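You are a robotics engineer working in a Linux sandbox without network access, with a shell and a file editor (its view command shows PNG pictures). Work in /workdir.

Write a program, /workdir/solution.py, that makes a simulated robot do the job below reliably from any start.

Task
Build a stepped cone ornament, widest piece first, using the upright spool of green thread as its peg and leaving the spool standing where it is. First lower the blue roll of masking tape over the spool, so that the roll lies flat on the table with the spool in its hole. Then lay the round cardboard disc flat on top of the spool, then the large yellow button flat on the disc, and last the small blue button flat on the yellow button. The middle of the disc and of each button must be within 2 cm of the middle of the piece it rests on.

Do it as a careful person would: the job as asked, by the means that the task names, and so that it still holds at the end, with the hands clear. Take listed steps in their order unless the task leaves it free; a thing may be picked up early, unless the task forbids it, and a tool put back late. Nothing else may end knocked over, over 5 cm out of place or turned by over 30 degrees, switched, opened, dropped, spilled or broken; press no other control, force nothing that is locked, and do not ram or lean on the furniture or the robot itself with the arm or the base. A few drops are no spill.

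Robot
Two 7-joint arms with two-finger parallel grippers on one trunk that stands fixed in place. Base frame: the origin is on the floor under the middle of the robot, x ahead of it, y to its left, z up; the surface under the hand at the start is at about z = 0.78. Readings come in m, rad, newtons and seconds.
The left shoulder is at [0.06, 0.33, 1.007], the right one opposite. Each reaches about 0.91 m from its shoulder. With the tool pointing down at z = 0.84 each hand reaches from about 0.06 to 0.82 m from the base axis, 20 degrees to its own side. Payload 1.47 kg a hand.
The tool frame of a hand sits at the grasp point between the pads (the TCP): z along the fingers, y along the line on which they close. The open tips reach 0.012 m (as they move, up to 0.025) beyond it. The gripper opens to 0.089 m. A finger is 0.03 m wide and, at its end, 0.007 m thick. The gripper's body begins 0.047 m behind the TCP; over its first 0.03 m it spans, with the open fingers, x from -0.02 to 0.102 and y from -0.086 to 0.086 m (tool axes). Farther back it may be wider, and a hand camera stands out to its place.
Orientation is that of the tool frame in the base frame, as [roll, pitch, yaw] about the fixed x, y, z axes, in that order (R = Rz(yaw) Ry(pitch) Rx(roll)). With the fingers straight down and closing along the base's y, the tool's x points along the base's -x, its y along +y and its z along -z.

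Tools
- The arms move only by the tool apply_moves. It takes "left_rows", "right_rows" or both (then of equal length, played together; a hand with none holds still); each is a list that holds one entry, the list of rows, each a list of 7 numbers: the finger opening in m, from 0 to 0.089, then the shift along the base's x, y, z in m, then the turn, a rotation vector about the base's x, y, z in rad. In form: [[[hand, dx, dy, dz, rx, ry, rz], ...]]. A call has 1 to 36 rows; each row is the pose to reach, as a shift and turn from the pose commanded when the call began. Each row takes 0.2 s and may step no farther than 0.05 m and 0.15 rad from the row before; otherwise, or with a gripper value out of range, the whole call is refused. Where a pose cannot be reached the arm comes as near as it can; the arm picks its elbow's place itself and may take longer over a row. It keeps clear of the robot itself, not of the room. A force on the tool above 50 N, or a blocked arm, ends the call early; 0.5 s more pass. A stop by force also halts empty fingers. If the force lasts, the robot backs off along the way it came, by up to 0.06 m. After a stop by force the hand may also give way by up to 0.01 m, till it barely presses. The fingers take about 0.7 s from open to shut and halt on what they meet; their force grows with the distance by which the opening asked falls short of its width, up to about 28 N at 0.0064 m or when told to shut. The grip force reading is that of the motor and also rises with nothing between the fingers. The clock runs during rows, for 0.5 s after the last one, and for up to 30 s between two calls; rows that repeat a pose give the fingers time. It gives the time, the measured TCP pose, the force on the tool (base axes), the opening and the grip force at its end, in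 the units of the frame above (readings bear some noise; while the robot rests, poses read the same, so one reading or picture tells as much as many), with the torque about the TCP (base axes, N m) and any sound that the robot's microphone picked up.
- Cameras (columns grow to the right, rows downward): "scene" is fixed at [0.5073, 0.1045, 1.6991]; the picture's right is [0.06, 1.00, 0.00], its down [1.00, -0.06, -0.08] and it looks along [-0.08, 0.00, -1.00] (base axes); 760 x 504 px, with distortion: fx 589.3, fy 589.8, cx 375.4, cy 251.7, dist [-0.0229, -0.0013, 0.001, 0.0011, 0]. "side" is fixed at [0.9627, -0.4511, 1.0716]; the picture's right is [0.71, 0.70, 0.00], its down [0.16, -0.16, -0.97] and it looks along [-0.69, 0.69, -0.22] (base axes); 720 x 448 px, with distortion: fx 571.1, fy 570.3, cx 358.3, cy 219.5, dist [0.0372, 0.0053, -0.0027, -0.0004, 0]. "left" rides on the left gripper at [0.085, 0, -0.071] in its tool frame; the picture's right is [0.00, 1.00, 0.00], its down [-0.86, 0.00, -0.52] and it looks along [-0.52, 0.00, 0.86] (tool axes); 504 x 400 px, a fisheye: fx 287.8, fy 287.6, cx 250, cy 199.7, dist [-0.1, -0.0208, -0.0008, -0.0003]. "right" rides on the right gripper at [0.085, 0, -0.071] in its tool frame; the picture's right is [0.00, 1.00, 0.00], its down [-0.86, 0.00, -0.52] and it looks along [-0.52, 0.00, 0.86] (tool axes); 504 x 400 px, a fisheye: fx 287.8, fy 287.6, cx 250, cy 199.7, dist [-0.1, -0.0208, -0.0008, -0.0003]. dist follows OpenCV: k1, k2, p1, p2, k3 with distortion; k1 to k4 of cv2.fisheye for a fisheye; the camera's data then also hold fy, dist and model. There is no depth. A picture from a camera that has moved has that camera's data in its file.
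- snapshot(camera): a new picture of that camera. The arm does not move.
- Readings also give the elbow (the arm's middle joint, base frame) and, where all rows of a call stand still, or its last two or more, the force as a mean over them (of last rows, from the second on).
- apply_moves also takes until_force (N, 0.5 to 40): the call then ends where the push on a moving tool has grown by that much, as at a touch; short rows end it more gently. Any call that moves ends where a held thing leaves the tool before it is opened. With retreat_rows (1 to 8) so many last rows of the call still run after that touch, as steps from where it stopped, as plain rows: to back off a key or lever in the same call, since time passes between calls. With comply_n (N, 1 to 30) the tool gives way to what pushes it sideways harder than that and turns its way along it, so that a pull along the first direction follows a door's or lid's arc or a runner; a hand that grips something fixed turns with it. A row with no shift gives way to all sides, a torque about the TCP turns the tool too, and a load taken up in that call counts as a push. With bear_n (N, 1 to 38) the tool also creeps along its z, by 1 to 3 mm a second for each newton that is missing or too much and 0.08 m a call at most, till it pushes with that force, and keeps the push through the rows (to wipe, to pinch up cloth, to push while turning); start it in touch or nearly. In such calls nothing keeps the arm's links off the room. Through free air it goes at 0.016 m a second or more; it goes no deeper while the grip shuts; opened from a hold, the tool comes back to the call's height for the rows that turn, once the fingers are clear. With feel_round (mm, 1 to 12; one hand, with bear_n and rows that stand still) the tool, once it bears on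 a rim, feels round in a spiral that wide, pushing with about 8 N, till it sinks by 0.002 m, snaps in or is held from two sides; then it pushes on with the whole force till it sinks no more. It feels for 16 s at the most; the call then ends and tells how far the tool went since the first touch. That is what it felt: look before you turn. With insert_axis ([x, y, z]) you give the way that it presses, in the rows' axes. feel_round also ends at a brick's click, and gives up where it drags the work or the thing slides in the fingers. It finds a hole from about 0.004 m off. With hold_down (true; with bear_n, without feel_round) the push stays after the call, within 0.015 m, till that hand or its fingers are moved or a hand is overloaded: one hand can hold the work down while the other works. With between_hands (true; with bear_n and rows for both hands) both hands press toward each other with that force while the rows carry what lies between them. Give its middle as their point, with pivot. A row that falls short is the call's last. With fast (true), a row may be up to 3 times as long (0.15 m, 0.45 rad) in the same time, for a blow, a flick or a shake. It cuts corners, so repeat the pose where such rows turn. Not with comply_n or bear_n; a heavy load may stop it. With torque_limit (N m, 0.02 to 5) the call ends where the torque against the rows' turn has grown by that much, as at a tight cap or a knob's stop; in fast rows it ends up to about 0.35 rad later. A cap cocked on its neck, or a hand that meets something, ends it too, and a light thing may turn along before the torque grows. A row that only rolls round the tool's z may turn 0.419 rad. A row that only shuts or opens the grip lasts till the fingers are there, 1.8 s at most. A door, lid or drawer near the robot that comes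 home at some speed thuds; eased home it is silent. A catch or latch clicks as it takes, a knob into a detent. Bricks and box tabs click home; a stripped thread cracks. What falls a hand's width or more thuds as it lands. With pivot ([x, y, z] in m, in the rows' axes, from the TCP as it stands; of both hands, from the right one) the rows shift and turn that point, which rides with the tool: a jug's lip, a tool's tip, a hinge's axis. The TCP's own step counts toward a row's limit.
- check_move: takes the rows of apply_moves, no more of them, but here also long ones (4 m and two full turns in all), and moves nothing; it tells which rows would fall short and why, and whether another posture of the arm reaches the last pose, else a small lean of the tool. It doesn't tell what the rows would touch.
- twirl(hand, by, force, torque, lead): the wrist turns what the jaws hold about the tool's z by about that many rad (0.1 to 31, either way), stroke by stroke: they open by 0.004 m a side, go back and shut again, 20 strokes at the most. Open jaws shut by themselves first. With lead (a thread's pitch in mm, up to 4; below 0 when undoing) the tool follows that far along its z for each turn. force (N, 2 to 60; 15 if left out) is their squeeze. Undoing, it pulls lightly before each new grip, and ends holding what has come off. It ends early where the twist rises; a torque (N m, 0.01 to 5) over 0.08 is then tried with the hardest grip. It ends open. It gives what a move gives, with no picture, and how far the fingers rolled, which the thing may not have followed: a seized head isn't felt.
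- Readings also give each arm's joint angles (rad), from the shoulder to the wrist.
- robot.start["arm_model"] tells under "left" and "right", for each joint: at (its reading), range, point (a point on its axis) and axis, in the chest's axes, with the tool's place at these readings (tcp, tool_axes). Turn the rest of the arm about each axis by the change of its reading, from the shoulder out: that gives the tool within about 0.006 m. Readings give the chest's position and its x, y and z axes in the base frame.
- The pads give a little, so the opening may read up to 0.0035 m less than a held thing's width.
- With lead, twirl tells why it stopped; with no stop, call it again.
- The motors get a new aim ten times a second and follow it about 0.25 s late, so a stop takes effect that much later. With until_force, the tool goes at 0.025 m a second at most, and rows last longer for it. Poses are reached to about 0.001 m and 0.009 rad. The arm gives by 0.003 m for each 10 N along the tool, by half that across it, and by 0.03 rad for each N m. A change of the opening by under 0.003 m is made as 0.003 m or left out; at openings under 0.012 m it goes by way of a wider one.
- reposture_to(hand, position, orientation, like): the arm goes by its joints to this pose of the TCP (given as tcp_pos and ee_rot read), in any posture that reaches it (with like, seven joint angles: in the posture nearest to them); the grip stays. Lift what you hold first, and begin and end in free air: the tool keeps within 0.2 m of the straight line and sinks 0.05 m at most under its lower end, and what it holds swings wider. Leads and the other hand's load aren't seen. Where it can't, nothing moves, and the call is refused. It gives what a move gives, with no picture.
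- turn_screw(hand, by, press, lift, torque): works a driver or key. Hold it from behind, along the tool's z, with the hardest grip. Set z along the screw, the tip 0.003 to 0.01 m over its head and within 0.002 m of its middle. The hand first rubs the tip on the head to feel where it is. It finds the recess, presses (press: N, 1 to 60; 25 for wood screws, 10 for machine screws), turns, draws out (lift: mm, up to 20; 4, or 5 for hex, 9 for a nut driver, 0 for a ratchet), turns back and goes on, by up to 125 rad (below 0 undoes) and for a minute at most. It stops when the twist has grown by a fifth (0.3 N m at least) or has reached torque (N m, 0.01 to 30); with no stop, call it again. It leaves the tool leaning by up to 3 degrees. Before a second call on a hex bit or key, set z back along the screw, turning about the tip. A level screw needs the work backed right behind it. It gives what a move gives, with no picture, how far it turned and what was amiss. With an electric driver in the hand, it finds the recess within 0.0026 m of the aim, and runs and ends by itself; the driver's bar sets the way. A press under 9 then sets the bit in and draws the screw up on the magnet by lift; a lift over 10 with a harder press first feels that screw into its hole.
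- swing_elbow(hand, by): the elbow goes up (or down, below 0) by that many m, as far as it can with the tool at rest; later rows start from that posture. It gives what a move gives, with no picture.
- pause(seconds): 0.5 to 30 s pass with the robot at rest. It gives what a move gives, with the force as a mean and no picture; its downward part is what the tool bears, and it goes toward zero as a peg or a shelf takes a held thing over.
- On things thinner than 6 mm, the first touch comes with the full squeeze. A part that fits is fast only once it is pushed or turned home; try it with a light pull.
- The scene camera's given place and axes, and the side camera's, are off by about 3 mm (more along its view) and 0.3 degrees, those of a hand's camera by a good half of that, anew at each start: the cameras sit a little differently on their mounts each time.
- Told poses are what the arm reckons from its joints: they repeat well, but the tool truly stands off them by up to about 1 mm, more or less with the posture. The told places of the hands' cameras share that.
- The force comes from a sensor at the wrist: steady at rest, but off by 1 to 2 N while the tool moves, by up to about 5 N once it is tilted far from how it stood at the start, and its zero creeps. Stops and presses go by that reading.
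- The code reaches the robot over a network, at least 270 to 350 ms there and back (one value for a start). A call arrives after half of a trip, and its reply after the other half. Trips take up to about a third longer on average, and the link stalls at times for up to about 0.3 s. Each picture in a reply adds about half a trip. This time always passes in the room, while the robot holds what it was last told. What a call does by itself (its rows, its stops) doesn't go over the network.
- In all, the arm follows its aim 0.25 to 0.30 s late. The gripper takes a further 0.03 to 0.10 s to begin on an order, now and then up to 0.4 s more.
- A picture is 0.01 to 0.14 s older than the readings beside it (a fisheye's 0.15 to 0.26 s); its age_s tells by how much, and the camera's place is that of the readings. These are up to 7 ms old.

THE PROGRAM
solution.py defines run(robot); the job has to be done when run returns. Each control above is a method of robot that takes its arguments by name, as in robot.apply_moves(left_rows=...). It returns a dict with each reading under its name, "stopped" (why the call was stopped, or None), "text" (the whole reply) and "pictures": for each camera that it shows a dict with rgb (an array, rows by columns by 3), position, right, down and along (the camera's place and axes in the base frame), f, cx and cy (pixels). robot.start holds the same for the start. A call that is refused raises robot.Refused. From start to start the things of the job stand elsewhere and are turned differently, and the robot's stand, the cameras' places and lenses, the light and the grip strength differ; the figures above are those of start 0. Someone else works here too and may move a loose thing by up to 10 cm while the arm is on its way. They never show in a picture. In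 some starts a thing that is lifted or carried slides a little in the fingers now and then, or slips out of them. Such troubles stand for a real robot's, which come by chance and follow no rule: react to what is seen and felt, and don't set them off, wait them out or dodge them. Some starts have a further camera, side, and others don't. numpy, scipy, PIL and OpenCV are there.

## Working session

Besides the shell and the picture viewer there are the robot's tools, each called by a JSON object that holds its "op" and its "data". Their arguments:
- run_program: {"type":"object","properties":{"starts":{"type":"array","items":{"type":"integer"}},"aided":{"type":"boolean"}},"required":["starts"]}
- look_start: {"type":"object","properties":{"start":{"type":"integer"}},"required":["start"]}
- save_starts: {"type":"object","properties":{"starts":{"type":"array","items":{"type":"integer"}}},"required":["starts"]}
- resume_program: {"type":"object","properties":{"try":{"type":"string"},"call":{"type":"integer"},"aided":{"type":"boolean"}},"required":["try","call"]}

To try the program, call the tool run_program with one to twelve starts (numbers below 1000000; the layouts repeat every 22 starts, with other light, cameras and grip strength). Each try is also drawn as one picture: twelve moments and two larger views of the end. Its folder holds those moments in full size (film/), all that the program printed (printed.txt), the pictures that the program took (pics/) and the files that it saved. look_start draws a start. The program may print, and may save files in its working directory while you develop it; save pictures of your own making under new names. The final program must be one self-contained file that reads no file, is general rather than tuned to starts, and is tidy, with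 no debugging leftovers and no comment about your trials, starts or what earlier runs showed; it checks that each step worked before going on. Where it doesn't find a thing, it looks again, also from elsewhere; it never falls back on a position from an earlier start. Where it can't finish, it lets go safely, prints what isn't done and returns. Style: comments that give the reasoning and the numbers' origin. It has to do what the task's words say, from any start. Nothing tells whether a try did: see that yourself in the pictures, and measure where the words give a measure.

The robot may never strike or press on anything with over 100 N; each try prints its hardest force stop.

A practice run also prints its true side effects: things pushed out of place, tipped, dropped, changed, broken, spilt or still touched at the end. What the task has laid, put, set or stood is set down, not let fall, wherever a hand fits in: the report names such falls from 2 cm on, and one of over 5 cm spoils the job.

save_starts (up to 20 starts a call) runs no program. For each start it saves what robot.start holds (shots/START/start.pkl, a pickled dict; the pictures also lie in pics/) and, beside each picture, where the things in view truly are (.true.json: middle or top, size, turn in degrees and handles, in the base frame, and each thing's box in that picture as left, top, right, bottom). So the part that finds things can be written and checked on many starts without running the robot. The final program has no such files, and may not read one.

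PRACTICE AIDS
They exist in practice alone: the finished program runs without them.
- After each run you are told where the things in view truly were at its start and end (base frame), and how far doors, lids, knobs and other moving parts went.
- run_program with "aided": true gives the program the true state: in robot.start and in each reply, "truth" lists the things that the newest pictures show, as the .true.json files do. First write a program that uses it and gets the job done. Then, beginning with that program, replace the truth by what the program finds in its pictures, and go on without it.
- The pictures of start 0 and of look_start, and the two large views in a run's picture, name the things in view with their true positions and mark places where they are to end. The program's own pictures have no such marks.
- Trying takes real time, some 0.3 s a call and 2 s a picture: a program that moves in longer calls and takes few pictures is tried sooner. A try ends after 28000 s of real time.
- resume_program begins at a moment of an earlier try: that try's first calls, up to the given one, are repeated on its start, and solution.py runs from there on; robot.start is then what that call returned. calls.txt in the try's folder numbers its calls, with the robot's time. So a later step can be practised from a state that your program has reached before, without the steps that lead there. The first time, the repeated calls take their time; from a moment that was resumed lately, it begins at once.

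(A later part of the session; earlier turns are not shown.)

View /tmp/a.png

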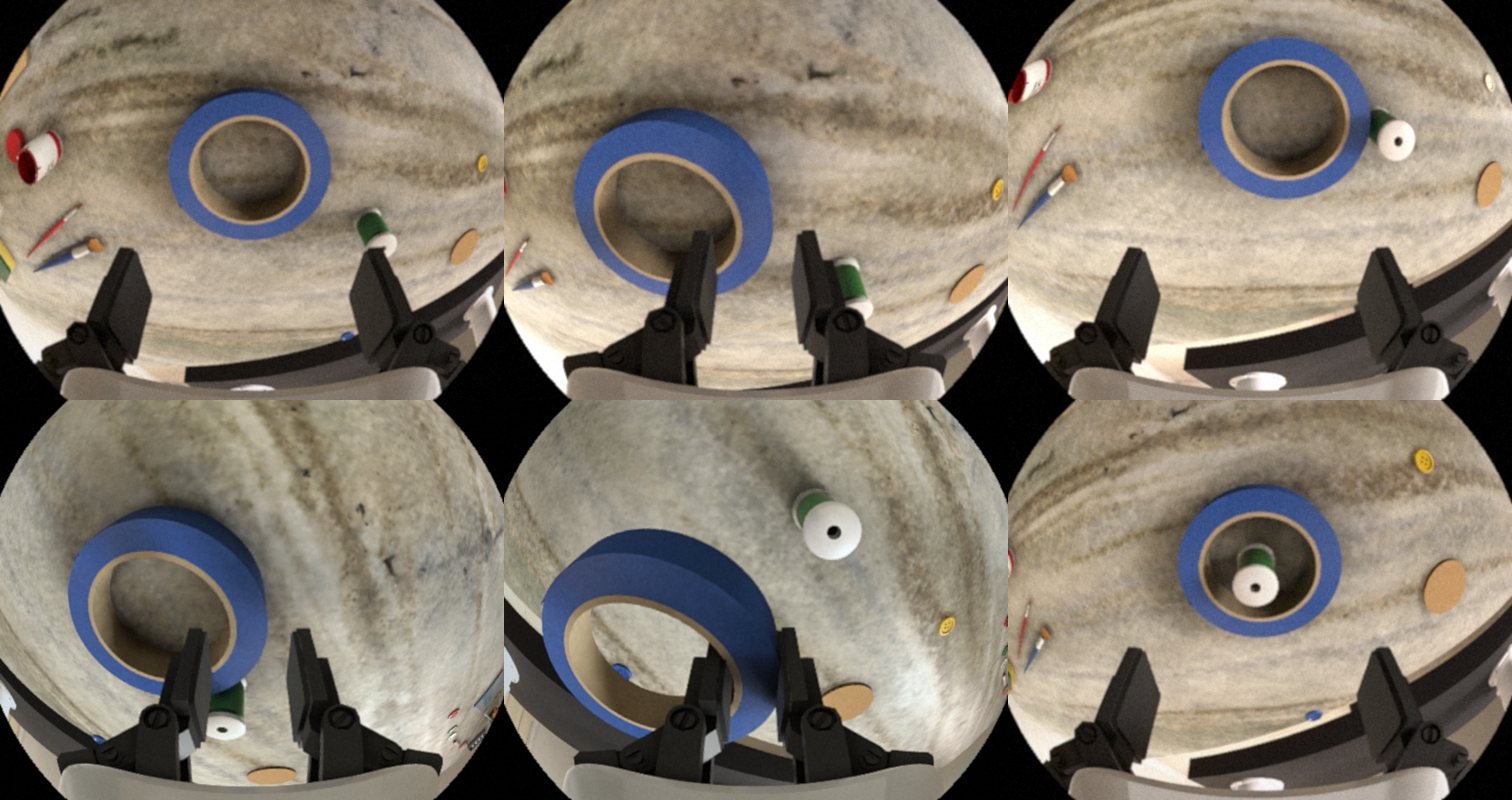

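{"op": "run_program", "data": {"starts": [440,441,442,443,444,445,446,447,448,449,450]}}

```text
start 440: the program ran to its end; ended at 171 s after 95 calls; force stops 0; side effects: none; picture: runs/052_start440/film.png
truly, at the start (base frame, m): masking tape middle [0.491, 0.235, 0.792], turned -13.0 degrees; marble table top [0.785, 0.0, 0.78], turned -90.0 degrees; cardboard disc middle [0.618, -0.011, 0.782], turned -43.0 degrees; thread spool middle [0.637, 0.121, 0.801], turned -90.0 degrees; button middle [0.515, -0.016, 0.782], turned 139.0 degrees; button middle [0.456, 0.027, 0.782], turned 109.0 degrees; button middle [0.695, -0.262, 0.782], turned -90.0 degrees; button middle [0.678, -0.335, 0.782], turned 51.0 degrees; wide blue brush middle [0.665, 0.37, 0.786], turned -88.0 degrees; button middle [0.669, -0.372, 0.782], turned 98.0 degrees; thin red brush middle [0.7, 0.36, 0.783], turned -82.0 degrees; drip tile middle [0.77, -0.345, 0.783], turned -82.0 degrees
truly, at the end (base frame, m): masking tape middle [0.637, 0.121, 0.792], turned -51.0 degrees; marble table top [0.785, 0.0, 0.78], turned -90.0 degrees; cardboard disc middle [0.638, 0.12, 0.825], turned -31.0 degrees; thread spool middle [0.637, 0.121, 0.801], turned -90.0 degrees; button middle [0.638, 0.122, 0.829], turned 158.0 degrees; button middle [0.638, 0.122, 0.832], turned 127.0 degrees
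The ornament is built.

start 441: the program ran to its end; ended at 163 s after 86 calls; force stops 0; side effects: none; picture: runs/052_start441/film.png
truly, at the start (base frame, m): masking tape middle [0.433, 0.328, 0.792], turned -83.0 degrees; marble table top [0.785, 0.0, 0.78], turned -90.0 degrees; cardboard disc middle [0.451, -0.145, 0.782], turned -17.0 degrees; thread spool middle [0.76, 0.175, 0.801], turned -90.0 degrees; button middle [0.592, -0.172, 0.782], turned 23.0 degrees; button middle [0.47, 0.012, 0.782], turned 109.0 degrees; button middle [0.695, -0.262, 0.782], turned -90.0 degrees; button middle [0.678, -0.335, 0.782], turned 51.0 degrees; button middle [0.669, -0.372, 0.782], turned 98.0 degrees
truly, at the end (base frame, m): masking tape middle [0.761, 0.174, 0.792], turned -125.0 degrees; marble table top [0.785, 0.0, 0.78], turned -90.0 degrees; cardboard disc middle [0.764, 0.171, 0.825], turned 22.0 degrees; thread spool middle [0.76, 0.175, 0.801], turned -90.0 degrees; button middle [0.765, 0.171, 0.829], turned 54.0 degrees; button middle [0.765, 0.172, 0.832], turned 134.0 degrees
truly, parts that move: glue gun trigger turns from 0 (shut) to 24 (open) degrees: -0 at the start, -0 to -0 on the way, -0 at the end; loaded hot glue stick slides from 0 (shut) to 46 (open) mm: 0 at the start, 0 to 0 on the way, 0 at the end
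The cardboard disc slipped out of the fingers.
The ornament is built.

start 442: the program ran to its end; ended at 169 s after 89 calls; force stops 0; side effects: none; picture: runs/052_start442/film.png
truly, at the start (base frame, m): masking tape middle [0.535, 0.201, 0.792], turned -71.0 degrees; marble table top [0.785, -0.05, 0.78], turned -90.0 degrees; cardboard disc middle [0.568, -0.156, 0.782], turned 69.0 degrees; thread spool middle [0.675, 0.065, 0.801], turned -90.0 degrees; button middle [0.652, -0.151, 0.782], turned -82.0 degrees; button middle [0.462, -0.064, 0.782], turned -140.0 degrees; button middle [0.695, -0.312, 0.782], turned -90.0 degrees; button middle [0.678, -0.385, 0.782], turned 51.0 degrees; button middle [0.669, -0.422, 0.782], turned 98.0 degrees; wide blue brush middle [0.665, 0.32, 0.786], turned -88.0 degrees; drip tile middle [0.77, -0.395, 0.783], turned -82.0 degrees; thin red brush middle [0.7, 0.31, 0.783], turned -82.0 degrees; crayon middle [0.665, -0.52, 0.784], turned -90.0 degrees; red paint pot middle [0.78, 0.22, 0.802], turned -90.0 degrees; hot glue gun middle [0.77, -0.52, 0.832], turned 90.0 degrees; glue gun trigger middle [0.77, -0.514, 0.815], turned to -0.0 degrees (shut 0.0, open 24.0)
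truly, at the end (base frame, m): masking tape middle [0.676, 0.064, 0.792], turned -80.0 degrees; marble table top [0.785, -0.05, 0.78], turned -90.0 degrees; cardboard disc middle [0.676, 0.064, 0.825], turned 90.0 degrees; thread spool middle [0.675, 0.065, 0.801], turned -90.0 degrees; button middle [0.676, 0.065, 0.829], turned -67.0 degrees; button middle [0.675, 0.065, 0.832], turned -120.0 degrees
truly, parts that move: glue gun trigger turns from 0 (shut) to 24 (open) degrees: -0 at the start, -0 to -0 on the way, -0 at the end
The ornament is built.

start 443: the program ran to its end; ended at 165 s after 89 calls; force stops 0; side effects: none; picture: runs/052_start443/film.png
truly, at the start (base frame, m): masking tape middle [0.391, 0.291, 0.792], turned 112.0 degrees; marble table top [0.735, 0.0, 0.78], turned -90.0 degrees; cardboard disc middle [0.375, -0.078, 0.782], turned 124.0 degrees; thread spool middle [0.608, 0.075, 0.801], turned -90.0 degrees; button middle [0.446, 0.041, 0.782], turned -175.0 degrees; button middle [0.479, 0.072, 0.782], turned -133.0 degrees; wide blue brush middle [0.615, 0.37, 0.786], turned -88.0 degrees; thin red brush middle [0.65, 0.36, 0.783], turned -82.0 degrees; red paint pot middle [0.73, 0.27, 0.802], turned -90.0 degrees; red paint cap middle [0.765, 0.325, 0.785], turned -90.0 degrees; brush water glass middle [0.75, 0.45, 0.826], turned -90.0 degrees; sponge middle [0.66, 0.57, 0.796]; button middle [0.645, -0.262, 0.782], turned -90.0 degrees
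truly, at the end (base frame, m): masking tape middle [0.607, 0.074, 0.792], turned 95.0 degrees; marble table top [0.735, 0.0, 0.78], turned -90.0 degrees; cardboard disc middle [0.61, 0.075, 0.825], turned 151.0 degrees; thread spool middle [0.608, 0.075, 0.801], turned -90.0 degrees; button middle [0.61, 0.074, 0.829], turned 178.0 degrees; button middle [0.612, 0.076, 0.832], turned -127.0 degrees; crayon middle [0.615, -0.47, 0.784], turned -90.0 degrees; eraser middle [0.62, -0.57, 0.786], turned -90.0 degrees; wide blue brush middle [0.615, 0.37, 0.786], turned -88.0 degrees; button middle [0.619, -0.372, 0.782], turned 98.0 degrees; button middle [0.628, -0.335, 0.782], turned 51.0 degrees; sponge middle [0.66, 0.57, 0.796]
The ornament is built.

start 444: the program ran to its end; ended at 187 s after 98 calls; force stops 0; side effects: none; picture: runs/052_start444/film.png
truly, at the start (base frame, m): masking tape middle [0.493, 0.233, 0.792], turned -91.0 degrees; marble table top [0.785, 0.0, 0.78], turned -90.0 degrees; cardboard disc middle [0.449, -0.106, 0.782], turned -164.0 degrees; thread spool middle [0.546, 0.07, 0.801], turned -90.0 degrees; button middle [0.505, -0.224, 0.782], turned 164.0 degrees; button middle [0.582, -0.021, 0.782], turned -113.0 degrees; wide blue brush middle [0.665, 0.37, 0.786], turned -88.0 degrees; button middle [0.695, -0.262, 0.782], turned -90.0 degrees; thin red brush middle [0.7, 0.36, 0.783], turned -82.0 degrees; button middle [0.678, -0.335, 0.782], turned 51.0 degrees; button middle [0.669, -0.372, 0.782], turned 98.0 degrees; red paint pot middle [0.78, 0.27, 0.802], turned -90.0 degrees
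truly, at the end (base frame, m): masking tape middle [0.543, 0.066, 0.792], turned -104.0 degrees; marble table top [0.785, 0.0, 0.78], turned -90.0 degrees; cardboard disc middle [0.547, 0.068, 0.825], turned -144.0 degrees; thread spool middle [0.546, 0.07, 0.801], turned -90.0 degrees; button middle [0.547, 0.071, 0.829], turned -143.0 degrees; button middle [0.547, 0.07, 0.832], turned -106.0 degrees
truly, parts that move: loaded hot glue stick slides from 0 (shut) to 46 (open) mm: 0 at the start, 0 to 0 on the way, 0 at the end
The yellow button slipped out of the fingers.
The ornament is built.

start 445: the program ran to its end; ended at 153 s after 87 calls; force stops 0; side effects: none; picture: runs/052_start445/film.png
truly, at the start (base frame, m): masking tape middle [0.297, 0.158, 0.792], turned 77.0 degrees; marble table top [0.635, -0.15, 0.78], turned -90.0 degrees; cardboard disc middle [0.273, -0.165, 0.782], turned -49.0 degrees; thread spool middle [0.588, -0.129, 0.801], turned -90.0 degrees; button middle [0.383, -0.145, 0.782], turned 167.0 degrees; button middle [0.404, -0.066, 0.782], turned -23.0 degrees; button middle [0.545, -0.412, 0.782], turned -90.0 degrees; button middle [0.528, -0.485, 0.782], turned 51.0 degrees; button middle [0.519, -0.522, 0.782], turned 98.0 degrees; drip tile middle [0.62, -0.495, 0.783], turned -82.0 degrees; wide blue brush middle [0.515, 0.22, 0.786], turned -88.0 degrees; thin red brush middle [0.55, 0.21, 0.783], turned -82.0 degrees; red paint pot middle [0.63, 0.12, 0.802], turned -90.0 degrees; crayon middle [0.515, -0.62, 0.784], turned -90.0 degrees; hot glue gun middle [0.62, -0.62, 0.832], turned 90.0 degrees; glue gun trigger middle [0.62, -0.614, 0.815], turned to -0.0 degrees (shut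 0.0, open 24.0)
truly, at the end (base frame, m): masking tape middle [0.589, -0.131, 0.792], turned 35.0 degrees; marble table top [0.635, -0.15, 0.78], turned -90.0 degrees; cardboard disc middle [0.589, -0.13, 0.825], turned -66.0 degrees; thread spool middle [0.588, -0.129, 0.801], turned -90.0 degrees; button middle [0.591, -0.132, 0.829], turned 156.0 degrees; button middle [0.592, -0.133, 0.832], turned -40.0 degrees; button middle [0.519, -0.522, 0.782], turned 98.0 degrees; button middle [0.528, -0.485, 0.782], turned 51.0 degrees; crayon middle [0.515, -0.62, 0.784], turned -90.0 degrees; sponge middle [0.56, 0.42, 0.796]; button middle [0.545, -0.412, 0.782], turned -90.0 degrees; sanding block middle [0.56, 0.56, 0.795], turned -90.0 degrees; loaded hot glue stick middle [0.62, -0.667, 0.884], slid to 0.0 (shut 0.0, open 0.046); hot glue gun middle [0.62, -0.62, 0.832], turned 90.0 degrees; drip tile middle [0.62, -0.495, 0.783], turned -82.0 degrees; eraser middle [0.52, -0.72, 0.786], turned -90.0 degrees
truly, parts that move: glue gun trigger turns from 0 (shut) to 24 (open) degrees: -0 at the start, -0 to -0 on the way, -0 at the end; loaded hot glue stick slides from 0 (shut) to 46 (open) mm: 0 at the start, 0 to 0 on the way, 0 at the end
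The ornament is built.

start 446: the program ran to its end; ended at 162 s after 87 calls; force stops 0; side effects: none; picture: runs/052_start446/film.png
truly, at the start (base frame, m): masking tape middle [0.543, 0.223, 0.792], turned -25.0 degrees; marble table top [0.785, -0.1, 0.78], turned -90.0 degrees; cardboard disc middle [0.459, -0.231, 0.782], turned 0.0 degrees; thread spool middle [0.672, -0.141, 0.801], turned -90.0 degrees; button middle [0.613, -0.248, 0.782], turned 1.0 degrees; button middle [0.527, -0.041, 0.782], turned 132.0 degrees; wide blue brush middle [0.665, 0.27, 0.786], turned -88.0 degrees; button middle [0.695, -0.362, 0.782], turned -90.0 degrees
truly, at the end (base frame, m): masking tape middle [0.673, -0.142, 0.792], turned 3.0 degrees; marble table top [0.785, -0.1, 0.78], turned -90.0 degrees; cardboard disc middle [0.673, -0.141, 0.825], turned 4.0 degrees; thread spool middle [0.672, -0.141, 0.801], turned -90.0 degrees; button middle [0.673, -0.139, 0.829], turned 11.0 degrees; button middle [0.675, -0.136, 0.832], turned 118.0 degrees
truly, parts that move: glue gun trigger turns from 0 (shut) to 24 (open) degrees: -0 at the start, -0 to -0 on the way, -0 at the end; loaded hot glue stick slides from 0 (shut) to 46 (open) mm: 0 at the start, 0 to 0 on the way, 0 at the end
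The ornament is built.

start 447: the program ran to its end; ended at 156 s after 87 calls; force stops 0; side effects: none; picture: runs/052_start447/film.png
truly, at the start (base frame, m): masking tape middle [0.449, 0.134, 0.792], turned 77.0 degrees; marble table top [0.785, 0.0, 0.78], turned -90.0 degrees; cardboard disc middle [0.563, -0.118, 0.782], turned 51.0 degrees; thread spool middle [0.648, 0.073, 0.801], turned -90.0 degrees; button middle [0.568, -0.029, 0.782], turned -109.0 degrees; button middle [0.478, 0.006, 0.782], turned -64.0 degrees; wide blue brush middle [0.665, 0.37, 0.786], turned -88.0 degrees; button middle [0.695, -0.262, 0.782], turned -90.0 degrees; button middle [0.678, -0.335, 0.782], turned 51.0 degrees; thin red brush middle [0.7, 0.36, 0.783], turned -82.0 degrees; button middle [0.669, -0.372, 0.782], turned 98.0 degrees; red paint pot middle [0.78, 0.27, 0.802], turned -90.0 degrees; crayon middle [0.665, -0.47, 0.784], turned -90.0 degrees; drip tile middle [0.77, -0.345, 0.783], turned -82.0 degrees
truly, at the end (base frame, m): masking tape middle [0.649, 0.074, 0.792], turned 80.0 degrees; marble table top [0.785, 0.0, 0.78], turned -90.0 degrees; cardboard disc middle [0.649, 0.072, 0.825], turned 69.0 degrees; thread spool middle [0.648, 0.073, 0.801], turned -90.0 degrees; button middle [0.65, 0.073, 0.829], turned -99.0 degrees; button middle [0.651, 0.074, 0.832], turned -50.0 degrees
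The ornament is built.

start 448: the program ran to its end; ended at 174 s after 91 calls; force stops 0; side effects: none; picture: runs/052_start448/film.png
truly, at the start (base frame, m): masking tape middle [0.499, 0.19, 0.792], turned -87.0 degrees; marble table top [0.735, -0.05, 0.78], turned -90.0 degrees; cardboard disc middle [0.451, -0.162, 0.782], turned 78.0 degrees; thread spool middle [0.545, 0.034, 0.801], turned -90.0 degrees; button middle [0.501, -0.218, 0.782], turned -56.0 degrees; button middle [0.506, -0.05, 0.782], turned 157.0 degrees; wide blue brush middle [0.615, 0.32, 0.786], turned -88.0 degrees; thin red brush middle [0.65, 0.31, 0.783], turned -82.0 degrees; button middle [0.645, -0.312, 0.782], turned -90.0 degrees; button middle [0.628, -0.385, 0.782], turned 51.0 degrees; red paint pot middle [0.73, 0.22, 0.802], turned -90.0 degrees; button middle [0.619, -0.422, 0.782], turned 98.0 degrees; red paint cap middle [0.765, 0.275, 0.785], turned -90.0 degrees; drip tile middle [0.72, -0.395, 0.783], turned -82.0 degrees; crayon middle [0.615, -0.52, 0.784], turned -90.0 degrees; brush water glass middle [0.75, 0.4, 0.826], turned -90.0 degrees
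truly, at the end (base frame, m): masking tape middle [0.544, 0.035, 0.792], turned -129.0 degrees; marble table top [0.735, -0.05, 0.78], turned -90.0 degrees; cardboard disc middle [0.546, 0.035, 0.825], turned 91.0 degrees; thread spool middle [0.545, 0.034, 0.801], turned -90.0 degrees; button middle [0.545, 0.037, 0.829], turned -34.0 degrees; button middle [0.546, 0.037, 0.832], turned -160.0 degrees; crayon middle [0.615, -0.52, 0.784], turned -90.0 degrees; button middle [0.619, -0.422, 0.782], turned 98.0 degrees; button middle [0.628, -0.385, 0.782], turned 51.0 degrees; eraser middle [0.62, -0.62, 0.786], turned -90.0 degrees; sponge middle [0.66, 0.52, 0.796]; wide blue brush middle [0.615, 0.32, 0.786], turned -88.0 degrees
The ornament is built.

start 449: the program ran to its end; ended at 160 s after 87 calls; force stops 0; side effects: none; picture: runs/052_start449/film.png
truly, at the start (base frame, m): masking tape middle [0.494, 0.127, 0.792], turned 111.0 degrees; marble table top [0.785, 0.0, 0.78], turned -90.0 degrees; cardboard disc middle [0.497, -0.104, 0.782], turned -64.0 degrees; thread spool middle [0.651, -0.034, 0.801], turned -90.0 degrees; button middle [0.564, -0.203, 0.782], turned 88.0 degrees; button middle [0.544, 0.034, 0.782], turned -134.0 degrees; wide blue brush middle [0.665, 0.37, 0.786], turned -88.0 degrees; thin red brush middle [0.7, 0.36, 0.783], turned -82.0 degrees; button middle [0.695, -0.262, 0.782], turned -90.0 degrees; button middle [0.678, -0.335, 0.782], turned 51.0 degrees; button middle [0.669, -0.372, 0.782], turned 98.0 degrees; red paint pot middle [0.78, 0.27, 0.802], turned -90.0 degrees
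truly, at the end (base frame, m): masking tape middle [0.654, -0.034, 0.792], turned 90.0 degrees; marble table top [0.785, 0.0, 0.78], turned -90.0 degrees; cardboard disc middle [0.652, -0.034, 0.825], turned -64.0 degrees; thread spool middle [0.651, -0.034, 0.801], turned -90.0 degrees; button middle [0.651, -0.033, 0.829], turned 102.0 degrees; button middle [0.651, -0.034, 0.832], turned -144.0 degrees
truly, parts that move: glue gun trigger turns from 0 (shut) to 24 (open) degrees: -0 at the start, -0 to -0 on the way, -0 at the end; loaded hot glue stick slides from 0 (shut) to 46 (open) mm: 0 at the start, 0 to 0 on the way, 0 at the end
The ornament is built.

start 450: the program ran to its end; ended at 158 s after 87 calls; force stops 0; side effects: none; picture: runs/052_start450/film.png
truly, at the start (base frame, m): masking tape middle [0.596, 0.021, 0.792], turned 150.0 degrees; marble table top [0.785, 0.05, 0.78], turned -90.0 degrees; cardboard disc middle [0.469, -0.005, 0.782], turned -76.0 degrees; thread spool middle [0.593, 0.136, 0.801], turned -90.0 degrees; button middle [0.413, 0.003, 0.782], turned -118.0 degrees; button middle [0.426, 0.079, 0.782], turned -125.0 degrees; wide blue brush middle [0.665, 0.42, 0.786], turned -88.0 degrees; button middle [0.695, -0.212, 0.782], turned -90.0 degrees
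truly, at the end (base frame, m): masking tape middle [0.595, 0.136, 0.792], turned 159.0 degrees; marble table top [0.785, 0.05, 0.78], turned -90.0 degrees; cardboard disc middle [0.594, 0.135, 0.825], turned -56.0 degrees; thread spool middle [0.593, 0.136, 0.801], turned -90.0 degrees; button middle [0.595, 0.135, 0.829], turned -96.0 degrees; button middle [0.595, 0.135, 0.832], turned -111.0 degrees
The ornament is built.
```

{"op": "run_program", "data": {"starts": [451,452,453,454,455,456,457,458,459,460,461]}}

```text
start 451: the program ran to its end; ended at 173 s after 91 calls; force stops 0; side effects: none; picture: runs/053_start451/film.png
truly, at the start (base frame, m): masking tape middle [0.543, 0.215, 0.792], turned -71.0 degrees; marble table top [0.785, 0.0, 0.78], turned -90.0 degrees; cardboard disc middle [0.473, -0.135, 0.782], turned -45.0 degrees; thread spool middle [0.632, 0.068, 0.801], turned -90.0 degrees; button middle [0.631, -0.166, 0.782], turned 54.0 degrees; button middle [0.441, 0.039, 0.782], turned -13.0 degrees; button middle [0.695, -0.262, 0.782], turned -90.0 degrees; button middle [0.678, -0.335, 0.782], turned 51.0 degrees; button middle [0.669, -0.372, 0.782], turned 98.0 degrees; crayon middle [0.665, -0.47, 0.784], turned -90.0 degrees
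truly, at the end (base frame, m): masking tape middle [0.634, 0.067, 0.792], turned -84.0 degrees; marble table top [0.785, 0.0, 0.78], turned -90.0 degrees; cardboard disc middle [0.632, 0.067, 0.825], turned -20.0 degrees; thread spool middle [0.632, 0.068, 0.801], turned -90.0 degrees; button middle [0.632, 0.068, 0.829], turned 72.0 degrees; button middle [0.631, 0.068, 0.832], turned 0.0 degrees
truly, parts that move: glue gun trigger turns from 0 (shut) to 24 (open) degrees: -0 at the start, -0 to -0 on the way, -0 at the end; loaded hot glue stick slides from 0 (shut) to 46 (open) mm: 0 at the start, 0 to 0 on the way, 0 at the end
The ornament is built.

start 452: the program ran to its end; ended at 182 s after 91 calls; force stops 0; side effects: none; picture: runs/053_start452/film.png
truly, at the start (base frame, m): masking tape middle [0.63, 0.148, 0.792], turned 94.0 degrees; marble table top [0.735, 0.0, 0.78], turned -90.0 degrees; cardboard disc middle [0.473, -0.089, 0.782], turned 62.0 degrees; thread spool middle [0.608, -0.052, 0.801], turned -90.0 degrees; button middle [0.498, 0.005, 0.782], turned -66.0 degrees; button middle [0.478, 0.041, 0.782], turned -76.0 degrees; button middle [0.645, -0.262, 0.782], turned -90.0 degrees; button middle [0.628, -0.335, 0.782], turned 51.0 degrees; button middle [0.619, -0.372, 0.782], turned 98.0 degrees; drip tile middle [0.72, -0.345, 0.783], turned -82.0 degrees; crayon middle [0.615, -0.47, 0.784], turned -90.0 degrees; hot glue gun middle [0.72, -0.47, 0.832], turned 90.0 degrees; glue gun trigger middle [0.72, -0.464, 0.815], turned to -0.0 degrees (shut 0.0, open 24.0); loaded hot glue stick middle [0.72, -0.517, 0.884], slid to 0.0 (shut 0.0, open 0.046); cardboard base middle [0.83, -0.34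, 0.782], turned -86.0 degrees; eraser middle [0.62, -0.57, 0.786], turned -90.0 degrees
truly, at the end (base frame, m): masking tape middle [0.607, -0.052, 0.792], turned 79.0 degrees; marble table top [0.735, 0.0, 0.78], turned -90.0 degrees; cardboard disc middle [0.609, -0.051, 0.825], turned 59.0 degrees; thread spool middle [0.608, -0.052, 0.801], turned -90.0 degrees; button middle [0.61, -0.05, 0.829], turned -63.0 degrees; button middle [0.611, -0.051, 0.832], turned -90.0 degrees; crayon middle [0.615, -0.47, 0.784], turned -90.0 degrees; eraser middle [0.62, -0.57, 0.786], turned -90.0 degrees; button middle [0.619, -0.372, 0.782], turned 98.0 degrees; wide blue brush middle [0.615, 0.37, 0.786], turned -88.0 degrees; button middle [0.628, -0.335, 0.782], turned 51.0 degrees
truly, parts that move: glue gun trigger turns from 0 (shut) to 24 (open) degrees: -0 at the start, -0 to -0 on the way, -0 at the end; loaded hot glue stick slides from 0 (shut) to 46 (open) mm: 0 at the start, 0 to 0 on the way, 0 at the end
The ornament is built.

start 453: the program ran to its end; ended at 241 s after 137 calls; force stops 0; side effects: none; picture: runs/053_start453/film.png
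truly, at the start (base frame, m): masking tape middle [0.518, 0.195, 0.792], turned 132.0 degrees; marble table top [0.785, 0.05, 0.78], turned -90.0 degrees; cardboard disc middle [0.562, -0.014, 0.782], turned -22.0 degrees; thread spool middle [0.699, 0.077, 0.801], turned -90.0 degrees; button middle [0.533, -0.081, 0.782], turned 25.0 degrees; button middle [0.45, 0.052, 0.782], turned -107.0 degrees; button middle [0.695, -0.212, 0.782], turned -90.0 degrees; button middle [0.678, -0.285, 0.782], turned 51.0 degrees; button middle [0.669, -0.322, 0.782], turned 98.0 degrees; crayon middle [0.665, -0.42, 0.784], turned -90.0 degrees; wide blue brush middle [0.665, 0.42, 0.786], turned -88.0 degrees; drip tile middle [0.77, -0.295, 0.783], turned -82.0 degrees
truly, at the end (base frame, m): masking tape middle [0.699, 0.076, 0.792], turned 127.0 degrees; marble table top [0.785, 0.05, 0.78], turned -90.0 degrees; cardboard disc middle [0.701, 0.077, 0.825], turned -10.0 degrees; thread spool middle [0.699, 0.077, 0.801], turned -90.0 degrees; button middle [0.701, 0.078, 0.829], turned -25.0 degrees; button middle [0.701, 0.078, 0.832], turned -80.0 degrees
The yellow button slipped out of the fingers.
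The yellow button slipped out of the fingers.
The yellow button slipped out of the fingers.
The ornament is built.

start 454: the program ran to its end; ended at 154 s after 87 calls; force stops 0; side effects: none; picture: runs/053_start454/film.png
truly, at the start (base frame, m): masking tape middle [0.51, 0.111, 0.792], turned -175.0 degrees; marble table top [0.735, 0.05, 0.78], turned -90.0 degrees; cardboard disc middle [0.387, 0.008, 0.782], turned -173.0 degrees; thread spool middle [0.692, 0.089, 0.801], turned -90.0 degrees; button middle [0.557, -0.026, 0.782], turned -4.0 degrees; button middle [0.571, 0.247, 0.782], turned 171.0 degrees; button middle [0.645, -0.212, 0.782], turned -90.0 degrees; wide blue brush middle [0.615, 0.42, 0.786], turned -88.0 degrees; button middle [0.628, -0.285, 0.782], turned 51.0 degrees; thin red brush middle [0.65, 0.41, 0.783], turned -82.0 degrees; button middle [0.619, -0.322, 0.782], turned 98.0 degrees; red paint pot middle [0.73, 0.32, 0.802], turned -90.0 degrees; drip tile middle [0.72, -0.295, 0.783], turned -82.0 degrees; crayon middle [0.615, -0.42, 0.784], turned -90.0 degrees; red paint cap middle [0.765, 0.375, 0.785], turned -90.0 degrees; brush water glass middle [0.75, 0.5, 0.826], turned -90.0 degrees
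truly, at the end (base frame, m): masking tape middle [0.694, 0.089, 0.792], turned -171.0 degrees; marble table top [0.735, 0.05, 0.78], turned -90.0 degrees; cardboard disc middle [0.693, 0.087, 0.825], turned -150.0 degrees; thread spool middle [0.692, 0.089, 0.801], turned -90.0 degrees; button middle [0.693, 0.088, 0.829], turned 8.0 degrees; button middle [0.691, 0.087, 0.832], turned 159.0 degrees; eraser middle [0.62, -0.52, 0.786], turned -90.0 degrees; crayon middle [0.615, -0.42, 0.784], turned -90.0 degrees; wide blue brush middle [0.615, 0.42, 0.786], turned -88.0 degrees; button middle [0.619, -0.322, 0.782], turned 98.0 degrees; thin red brush middle [0.65, 0.41, 0.783], turned -82.0 degrees
truly, parts that move: glue gun trigger turns from 0 (shut) to 24 (open) degrees: -0 at the start, -0 to -0 on the way, -0 at the end; loaded hot glue stick slides from 0 (shut) to 46 (open) mm: 0 at the start, 0 to 0 on the way, 0 at the end
The ornament is built.

start 455: the program ran to its end; ended at 160 s after 87 calls; force stops 0; side effects: none; picture: runs/053_start455/film.png
truly, at the start (base frame, m): masking tape middle [0.549, 0.311, 0.792], turned 50.0 degrees; marble table top [0.785, 0.0, 0.78], turned -90.0 degrees; cardboard disc middle [0.552, -0.116, 0.782], turned 17.0 degrees; thread spool middle [0.718, 0.082, 0.801], turned -90.0 degrees; button middle [0.582, -0.211, 0.782], turned -158.0 degrees; button middle [0.51, 0.004, 0.782], turned 82.0 degrees; button middle [0.695, -0.262, 0.782], turned -90.0 degrees; button middle [0.678, -0.335, 0.782], turned 51.0 degrees; wide blue brush middle [0.665, 0.37, 0.786], turned -88.0 degrees; button middle [0.669, -0.372, 0.782], turned 98.0 degrees; thin red brush middle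 [0.7, 0.36, 0.783], turned -82.0 degrees
truly, at the end (base frame, m): masking tape middle [0.716, 0.081, 0.792], turned 19.0 degrees; marble table top [0.785, 0.0, 0.78], turned -90.0 degrees; cardboard disc middle [0.719, 0.083, 0.825], turned 39.0 degrees; thread spool middle [0.718, 0.082, 0.801], turned -90.0 degrees; button middle [0.721, 0.083, 0.829], turned -134.0 degrees; button middle [0.722, 0.084, 0.832], turned 98.0 degrees
truly, parts that move: loaded hot glue stick slides from 0 (shut) to 46 (open) mm: 0 at the start, 0 to 0 on the way, 0 at the end
The ornament is built.

start 456: the program ran to its end; ended at 180 s after 100 calls; force stops 0; side effects: none; picture: runs/053_start456/film.png
truly, at the start (base frame, m): masking tape middle [0.491, 0.269, 0.792], turned 158.0 degrees; marble table top [0.785, 0.0, 0.78], turned -90.0 degrees; cardboard disc middle [0.493, -0.112, 0.782], turned 155.0 degrees; thread spool middle [0.746, 0.086, 0.801], turned -90.0 degrees; button middle [0.576, -0.07, 0.782], turned -170.0 degrees; button middle [0.477, 0.023, 0.782], turned 138.0 degrees; button middle [0.695, -0.262, 0.782], turned -90.0 degrees; wide blue brush middle [0.665, 0.37, 0.786], turned -88.0 degrees; button middle [0.678, -0.335, 0.782], turned 51.0 degrees; button middle [0.669, -0.372, 0.782], turned 98.0 degrees; thin red brush middle [0.7, 0.36, 0.783], turned -82.0 degrees; red paint pot middle [0.78, 0.27, 0.802], turned -90.0 degrees; crayon middle [0.665, -0.47, 0.784], turned -90.0 degrees
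truly, at the end (base frame, m): masking tape middle [0.746, 0.088, 0.792], turned -169.0 degrees; marble table top [0.785, 0.0, 0.78], turned -90.0 degrees; cardboard disc middle [0.747, 0.086, 0.825], turned -179.0 degrees; thread spool middle [0.746, 0.086, 0.801], turned -90.0 degrees; button middle [0.748, 0.087, 0.829], turned -150.0 degrees; button middle [0.747, 0.087, 0.832], turned 129.0 degrees
The ornament is built.

start 457: the program ran to its end; ended at 190 s after 97 calls; force stops 0; side effects: none; picture: runs/053_start457/film.png
truly, at the start (base frame, m): masking tape middle [0.64, 0.105, 0.792], turned -174.0 degrees; marble table top [0.735, 0.0, 0.78], turned -90.0 degrees; cardboard disc middle [0.436, -0.122, 0.782], turned -166.0 degrees; thread spool middle [0.55, 0.026, 0.801], turned -90.0 degrees; button middle [0.56, -0.139, 0.782], turned -41.0 degrees; button middle [0.346, 0.07, 0.782], turned -23.0 degrees; wide blue brush middle [0.615, 0.37, 0.786], turned -88.0 degrees; button middle [0.645, -0.262, 0.782], turned -90.0 degrees; thin red brush middle [0.65, 0.36, 0.783], turned -82.0 degrees; button middle [0.628, -0.335, 0.782], turned 51.0 degrees; red paint pot middle [0.73, 0.27, 0.802], turned -90.0 degrees; button middle [0.619, -0.372, 0.782], turned 98.0 degrees; red paint cap middle [0.765, 0.325, 0.785], turned -90.0 degrees; crayon middle [0.615, -0.47, 0.784], turned -90.0 degrees; drip tile middle [0.72, -0.345, 0.783], turned -82.0 degrees
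truly, at the end (base frame, m): masking tape middle [0.55, 0.025, 0.792], turned 175.0 degrees; marble table top [0.735, 0.0, 0.78], turned -90.0 degrees; cardboard disc middle [0.551, 0.024, 0.825], turned -123.0 degrees; thread spool middle [0.55, 0.026, 0.801], turned -90.0 degrees; button middle [0.551, 0.025, 0.829], turned -26.0 degrees; button middle [0.551, 0.025, 0.832], turned -58.0 degrees; crayon middle [0.615, -0.47, 0.784], turned -90.0 degrees; eraser middle [0.62, -0.57, 0.786], turned -90.0 degrees; wide blue brush middle [0.615, 0.37, 0.786], turned -88.0 degrees; button middle [0.619, -0.372, 0.782], turned 98.0 degrees; button middle [0.628, -0.335, 0.782], turned 51.0 degrees
truly, parts that move: loaded hot glue stick slides from 0 (shut) to 46 (open) mm: 0 at the start, 0 to 0 on the way, 0 at the end
The ornament is built.

start 458: the program ran to its end; ended at 166 s after 93 calls; force stops 0; side effects: none; picture: runs/053_start458/film.png
truly, at the start (base frame, m): masking tape middle [0.517, 0.211, 0.792], turned -180.0 degrees; marble table top [0.785, -0.1, 0.78], turned -90.0 degrees; cardboard disc middle [0.574, -0.122, 0.782], turned 58.0 degrees; thread spool middle [0.457, -0.149, 0.801], turned -90.0 degrees; button middle [0.599, -0.193, 0.782], turned -78.0 degrees; button middle [0.576, -0.021, 0.782], turned 13.0 degrees; button middle [0.695, -0.362, 0.782], turned -90.0 degrees; wide blue brush middle [0.665, 0.27, 0.786], turned -88.0 degrees; button middle [0.678, -0.435, 0.782], turned 51.0 degrees
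truly, at the end (base frame, m): masking tape middle [0.457, -0.15, 0.792], turned 145.0 degrees; marble table top [0.785, -0.1, 0.78], turned -90.0 degrees; cardboard disc middle [0.458, -0.148, 0.825], turned 61.0 degrees; thread spool middle [0.457, -0.149, 0.801], turned -90.0 degrees; button middle [0.458, -0.147, 0.829], turned -84.0 degrees; button middle [0.46, -0.147, 0.832], turned 7.0 degrees
The ornament is built.

start 459: the program ran to its end; ended at 214 s after 115 calls; force stops 0; side effects: none; picture: runs/053_start459/film.png
truly, at the start (base frame, m): masking tape middle [0.286, 0.119, 0.792], turned 1.0 degrees; marble table top [0.585, -0.1, 0.78], turned -90.0 degrees; cardboard disc middle [0.355, -0.131, 0.782], turned 20.0 degrees; thread spool middle [0.652, -0.054, 0.801], turned -90.0 degrees; button middle [0.326, -0.074, 0.782], turned 82.0 degrees; button middle [0.443, -0.021, 0.782], turned -84.0 degrees; button middle [0.495, -0.362, 0.782], turned -90.0 degrees; wide blue brush middle [0.465, 0.27, 0.786], turned -88.0 degrees; button middle [0.478, -0.435, 0.782], turned 51.0 degrees; thin red brush middle [0.5, 0.26, 0.783], turned -82.0 degrees; red paint pot middle [0.58, 0.17, 0.802], turned -90.0 degrees; button middle [0.469, -0.472, 0.782], turned 98.0 degrees; drip tile middle [0.57, -0.445, 0.783], turned -82.0 degrees; red paint cap middle [0.615, 0.225, 0.785], turned -90.0 degrees; brush water glass middle [0.6, 0.35, 0.826], turned -90.0 degrees; cardboard base middle [0.68, -0.44, 0.782], turned -86.0 degrees
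truly, at the end (base frame, m): masking tape middle [0.652, -0.054, 0.792], turned -37.0 degrees; marble table top [0.585, -0.1, 0.78], turned -90.0 degrees; cardboard disc middle [0.653, -0.054, 0.825], turned -20.0 degrees; thread spool middle [0.652, -0.054, 0.801], turned -90.0 degrees; button middle [0.655, -0.053, 0.829], turned 64.0 degrees; button middle [0.657, -0.054, 0.832], turned -101.0 degrees; button middle [0.469, -0.472, 0.782], turned 98.0 degrees; crayon middle [0.465, -0.57, 0.784], turned -90.0 degrees; button middle [0.478, -0.435, 0.782], turned 51.0 degrees; sponge middle [0.51, 0.47, 0.796]; loaded hot glue stick middle [0.57, -0.617, 0.884], slid to 0.0 (shut 0.0, open 0.046); button middle [0.495, -0.362, 0.782], turned -90.0 degrees; sanding block middle [0.51, 0.61, 0.795], turned -90.0 degrees; hot glue gun middle [0.57, -0.57, 0.832], turned 90.0 degrees; eraser middle [0.47, -0.67, 0.786], turned -90.0 degrees; glue gun trigger middle [0.57, -0.564, 0.815], turned to -0.0 degrees (shut 0.0, open 24.0)
truly, parts that move: loaded hot glue stick slides from 0 (shut) to 46 (open) mm: 0 at the start, 0 to 0 on the way, 0 at the end; glue gun trigger turns from 0 (shut) to 24 (open) degrees: -0 at the start, -0 to -0 on the way, -0 at the end
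The ornament is built.

start 460: the program ran to its end; ended at 154 s after 87 calls; force stops 0; side effects: none; picture: runs/053_start460/film.png
truly, at the start (base frame, m): masking tape middle [0.514, 0.238, 0.792], turned 86.0 degrees; marble table top [0.735, 0.05, 0.78], turned -90.0 degrees; cardboard disc middle [0.522, -0.05, 0.782], turned 112.0 degrees; thread spool middle [0.663, 0.017, 0.801], turned -90.0 degrees; button middle [0.487, 0.016, 0.782], turned -7.0 degrees; button middle [0.486, 0.105, 0.782], turned -172.0 degrees; button middle [0.645, -0.212, 0.782], turned -90.0 degrees; wide blue brush middle [0.615, 0.42, 0.786], turned -88.0 degrees; button middle [0.628, -0.285, 0.782], turned 51.0 degrees; thin red brush middle [0.65, 0.41, 0.783], turned -82.0 degrees; button middle [0.619, -0.322, 0.782], turned 98.0 degrees; red paint pot middle [0.73, 0.32, 0.802], turned -90.0 degrees; drip tile middle [0.72, -0.295, 0.783], turned -82.0 degrees; crayon middle [0.615, -0.42, 0.784], turned -90.0 degrees; red paint cap middle [0.765, 0.375, 0.785], turned -90.0 degrees; hot glue gun middle [0.72, -0.42, 0.832], turned 90.0 degrees
truly, at the end (base frame, m): masking tape middle [0.664, 0.015, 0.792], turned 69.0 degrees; marble table top [0.735, 0.05, 0.78], turned -90.0 degrees; cardboard disc middle [0.664, 0.016, 0.825], turned 124.0 degrees; thread spool middle [0.663, 0.017, 0.801], turned -90.0 degrees; button middle [0.664, 0.017, 0.829], turned 0.0 degrees; button middle [0.665, 0.017, 0.832], turned -172.0 degrees; eraser middle [0.62, -0.52, 0.786], turned -90.0 degrees; crayon middle [0.615, -0.42, 0.784], turned -90.0 degrees; wide blue brush middle [0.615, 0.42, 0.786], turned -88.0 degrees; button middle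 [0.619, -0.322, 0.782], turned 98.0 degrees; thin red brush middle [0.65, 0.41, 0.783], turned -82.0 degrees
truly, parts that move: glue gun trigger turns from 0 (shut) to 24 (open) degrees: -0 at the start, -0 to -0 on the way, -0 at the end; loaded hot glue stick slides from 0 (shut) to 46 (open) mm: 0 at the start, 0 to 0 on the way, 0 at the end
The ornament is built.

start 461: the program ran to its end; ended at 171 s after 95 calls; force stops 0; side effects: none; picture: runs/053_start461/film.png
truly, at the start (base frame, m): masking tape middle [0.728, 0.193, 0.792], turned 163.0 degrees; marble table top [0.735, 0.05, 0.78], turned -90.0 degrees; cardboard disc middle [0.406, -0.102, 0.782], turned 158.0 degrees; thread spool middle [0.585, 0.057, 0.801], turned -90.0 degrees; button middle [0.453, -0.013, 0.782], turned 88.0 degrees; button middle [0.4, 0.028, 0.782], turned -89.0 degrees; wide blue brush middle [0.615, 0.42, 0.786], turned -88.0 degrees; thin red brush middle [0.65, 0.41, 0.783], turned -82.0 degrees; red paint pot middle [0.73, 0.32, 0.802], turned -90.0 degrees; button middle [0.645, -0.212, 0.782], turned -90.0 degrees; button middle [0.628, -0.285, 0.782], turned 51.0 degrees
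truly, at the end (base frame, m): masking tape middle [0.585, 0.057, 0.792], turned 148.0 degrees; marble table top [0.735, 0.05, 0.78], turned -90.0 degrees; cardboard disc middle [0.586, 0.055, 0.825], turned -150.0 degrees; thread spool middle [0.585, 0.057, 0.801], turned -90.0 degrees; button middle [0.585, 0.055, 0.829], turned 101.0 degrees; button middle [0.585, 0.056, 0.832], turned -77.0 degrees; eraser middle [0.62, -0.52, 0.786], turned -90.0 degrees; crayon middle [0.615, -0.42, 0.784], turned -90.0 degrees; wide blue brush middle [0.615, 0.42, 0.786], turned -88.0 degrees; button middle [0.619, -0.322, 0.782], turned 98.0 degrees; thin red brush middle [0.65, 0.41, 0.783], turned -82.0 degrees
truly, parts that move: loaded hot glue stick slides from 0 (shut) to 46 (open) mm: 0 at the start, 0 to 0 on the way, 0 at the end
The ornament is built.
```

View /workdir/runs/052_start441/film.png

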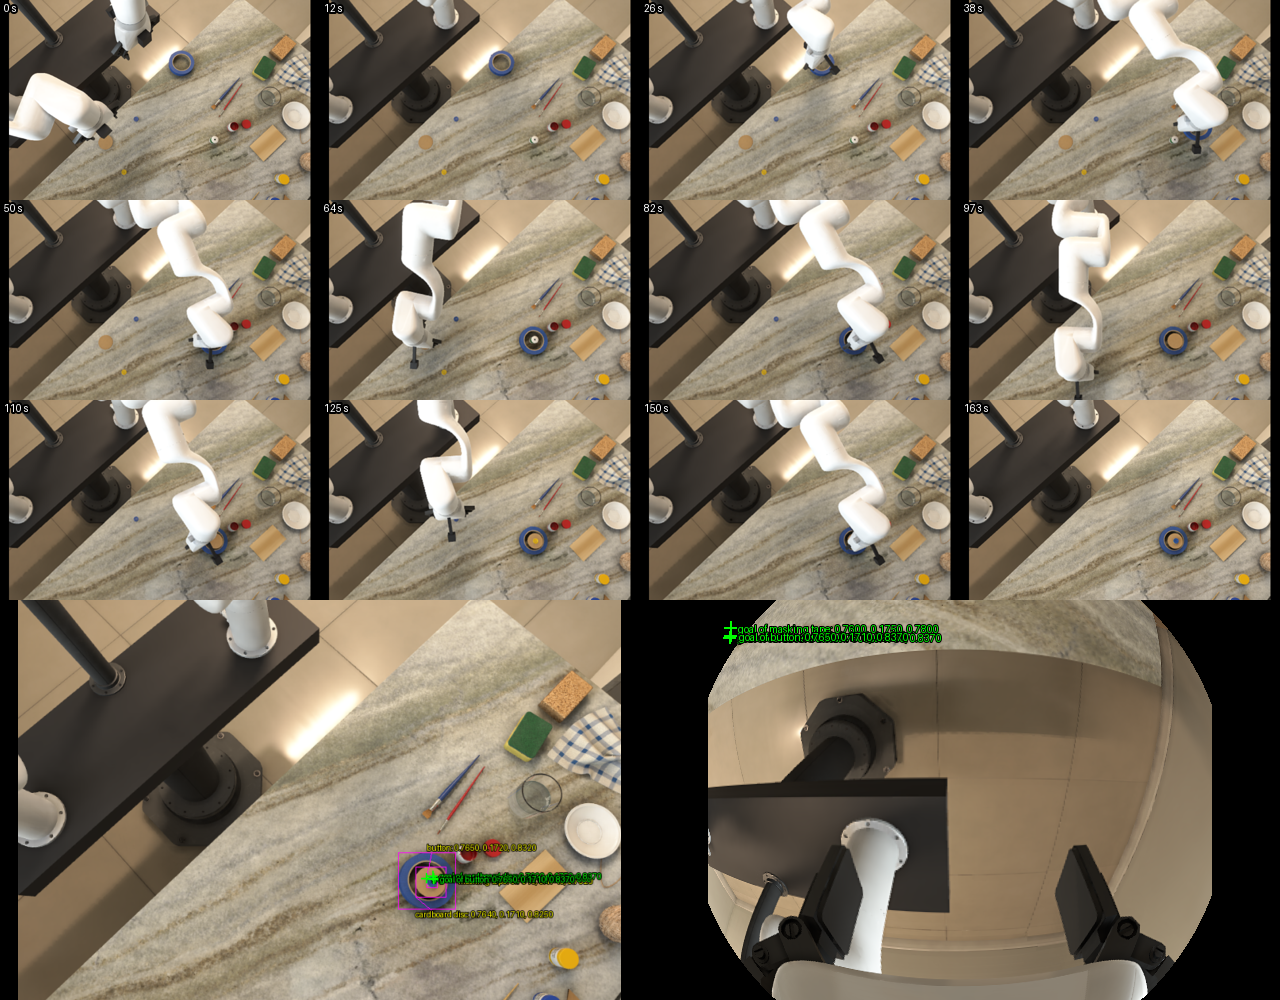

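View /workdir/runs/053_start453/film.png

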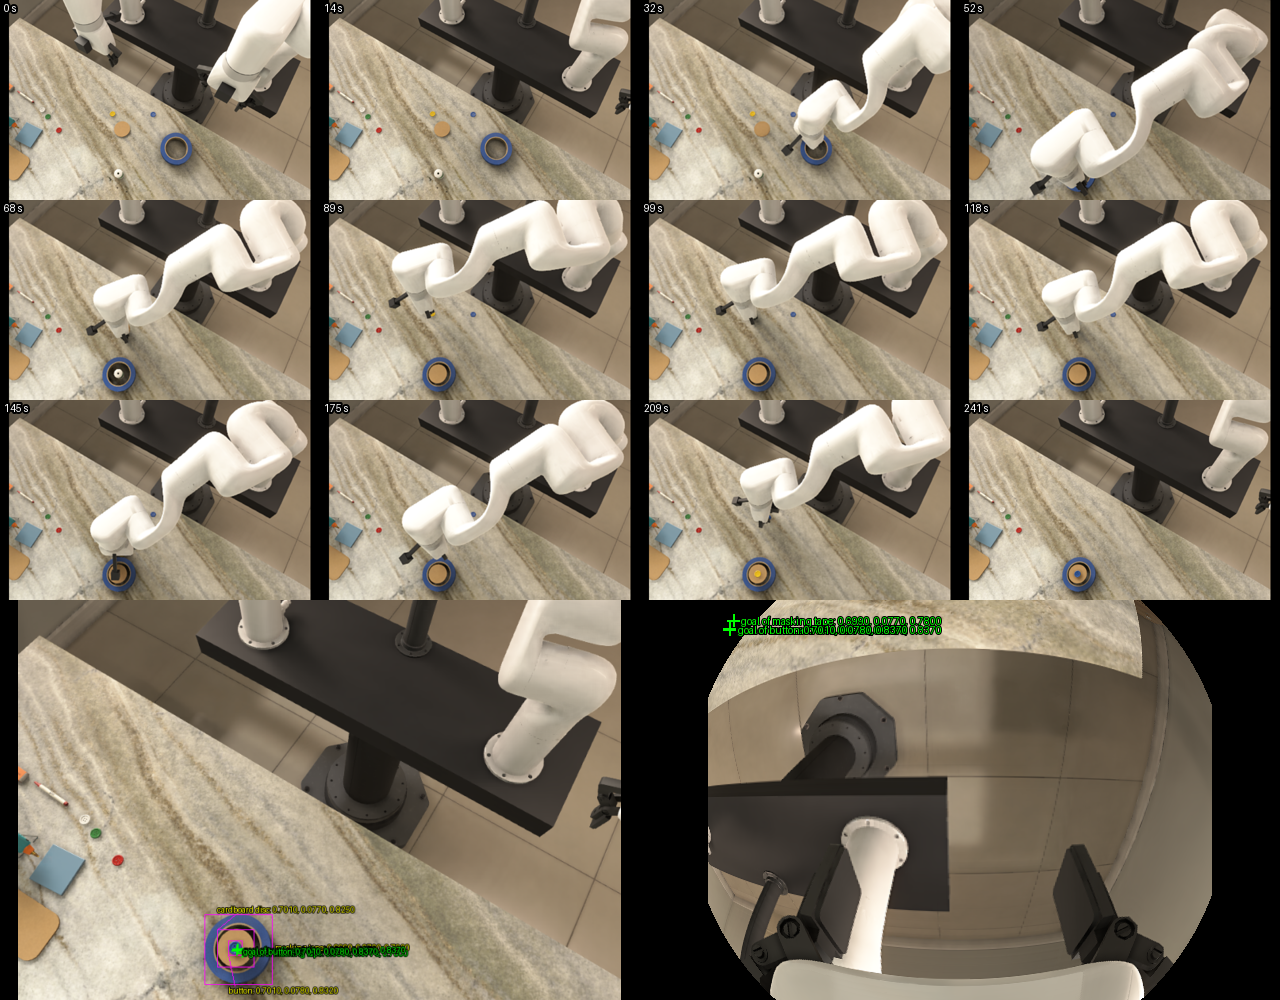

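```bash
cd /workdir && n=0; for d in runs/05[0-3]_start*; do cmp -s $d/solution.py solution.py && n=$((n+1)); done; echo "identical in $n tries"; grep -c "built" runs/05[0-3]_start*/printed.txt | grep -c ":1"; grep -v "ornament is built" runs/05[0-3]_start*/printed.txt; cp solution.py dev/final_v2.py; grep -nE "open\(|pickle|truth|np\.load|imwrite" solution.py
```

```text
identical in 44 tries
44
runs/050_start338/printed.txt:The yellow button slipped out of the fingers.
runs/051_start347/printed.txt:The roll of tape slipped out of the fingers.
runs/051_start349/printed.txt:The roll of tape slipped out of the fingers.
runs/052_start441/printed.txt:The cardboard disc slipped out of the fingers.
runs/052_start444/printed.txt:The yellow button slipped out of the fingers.
runs/053_start453/printed.txt:The yellow button slipped out of the fingers.
runs/053_start453/printed.txt:The yellow button slipped out of the fingers.
runs/053_start453/printed.txt:The yellow button slipped out of the fingers.
```

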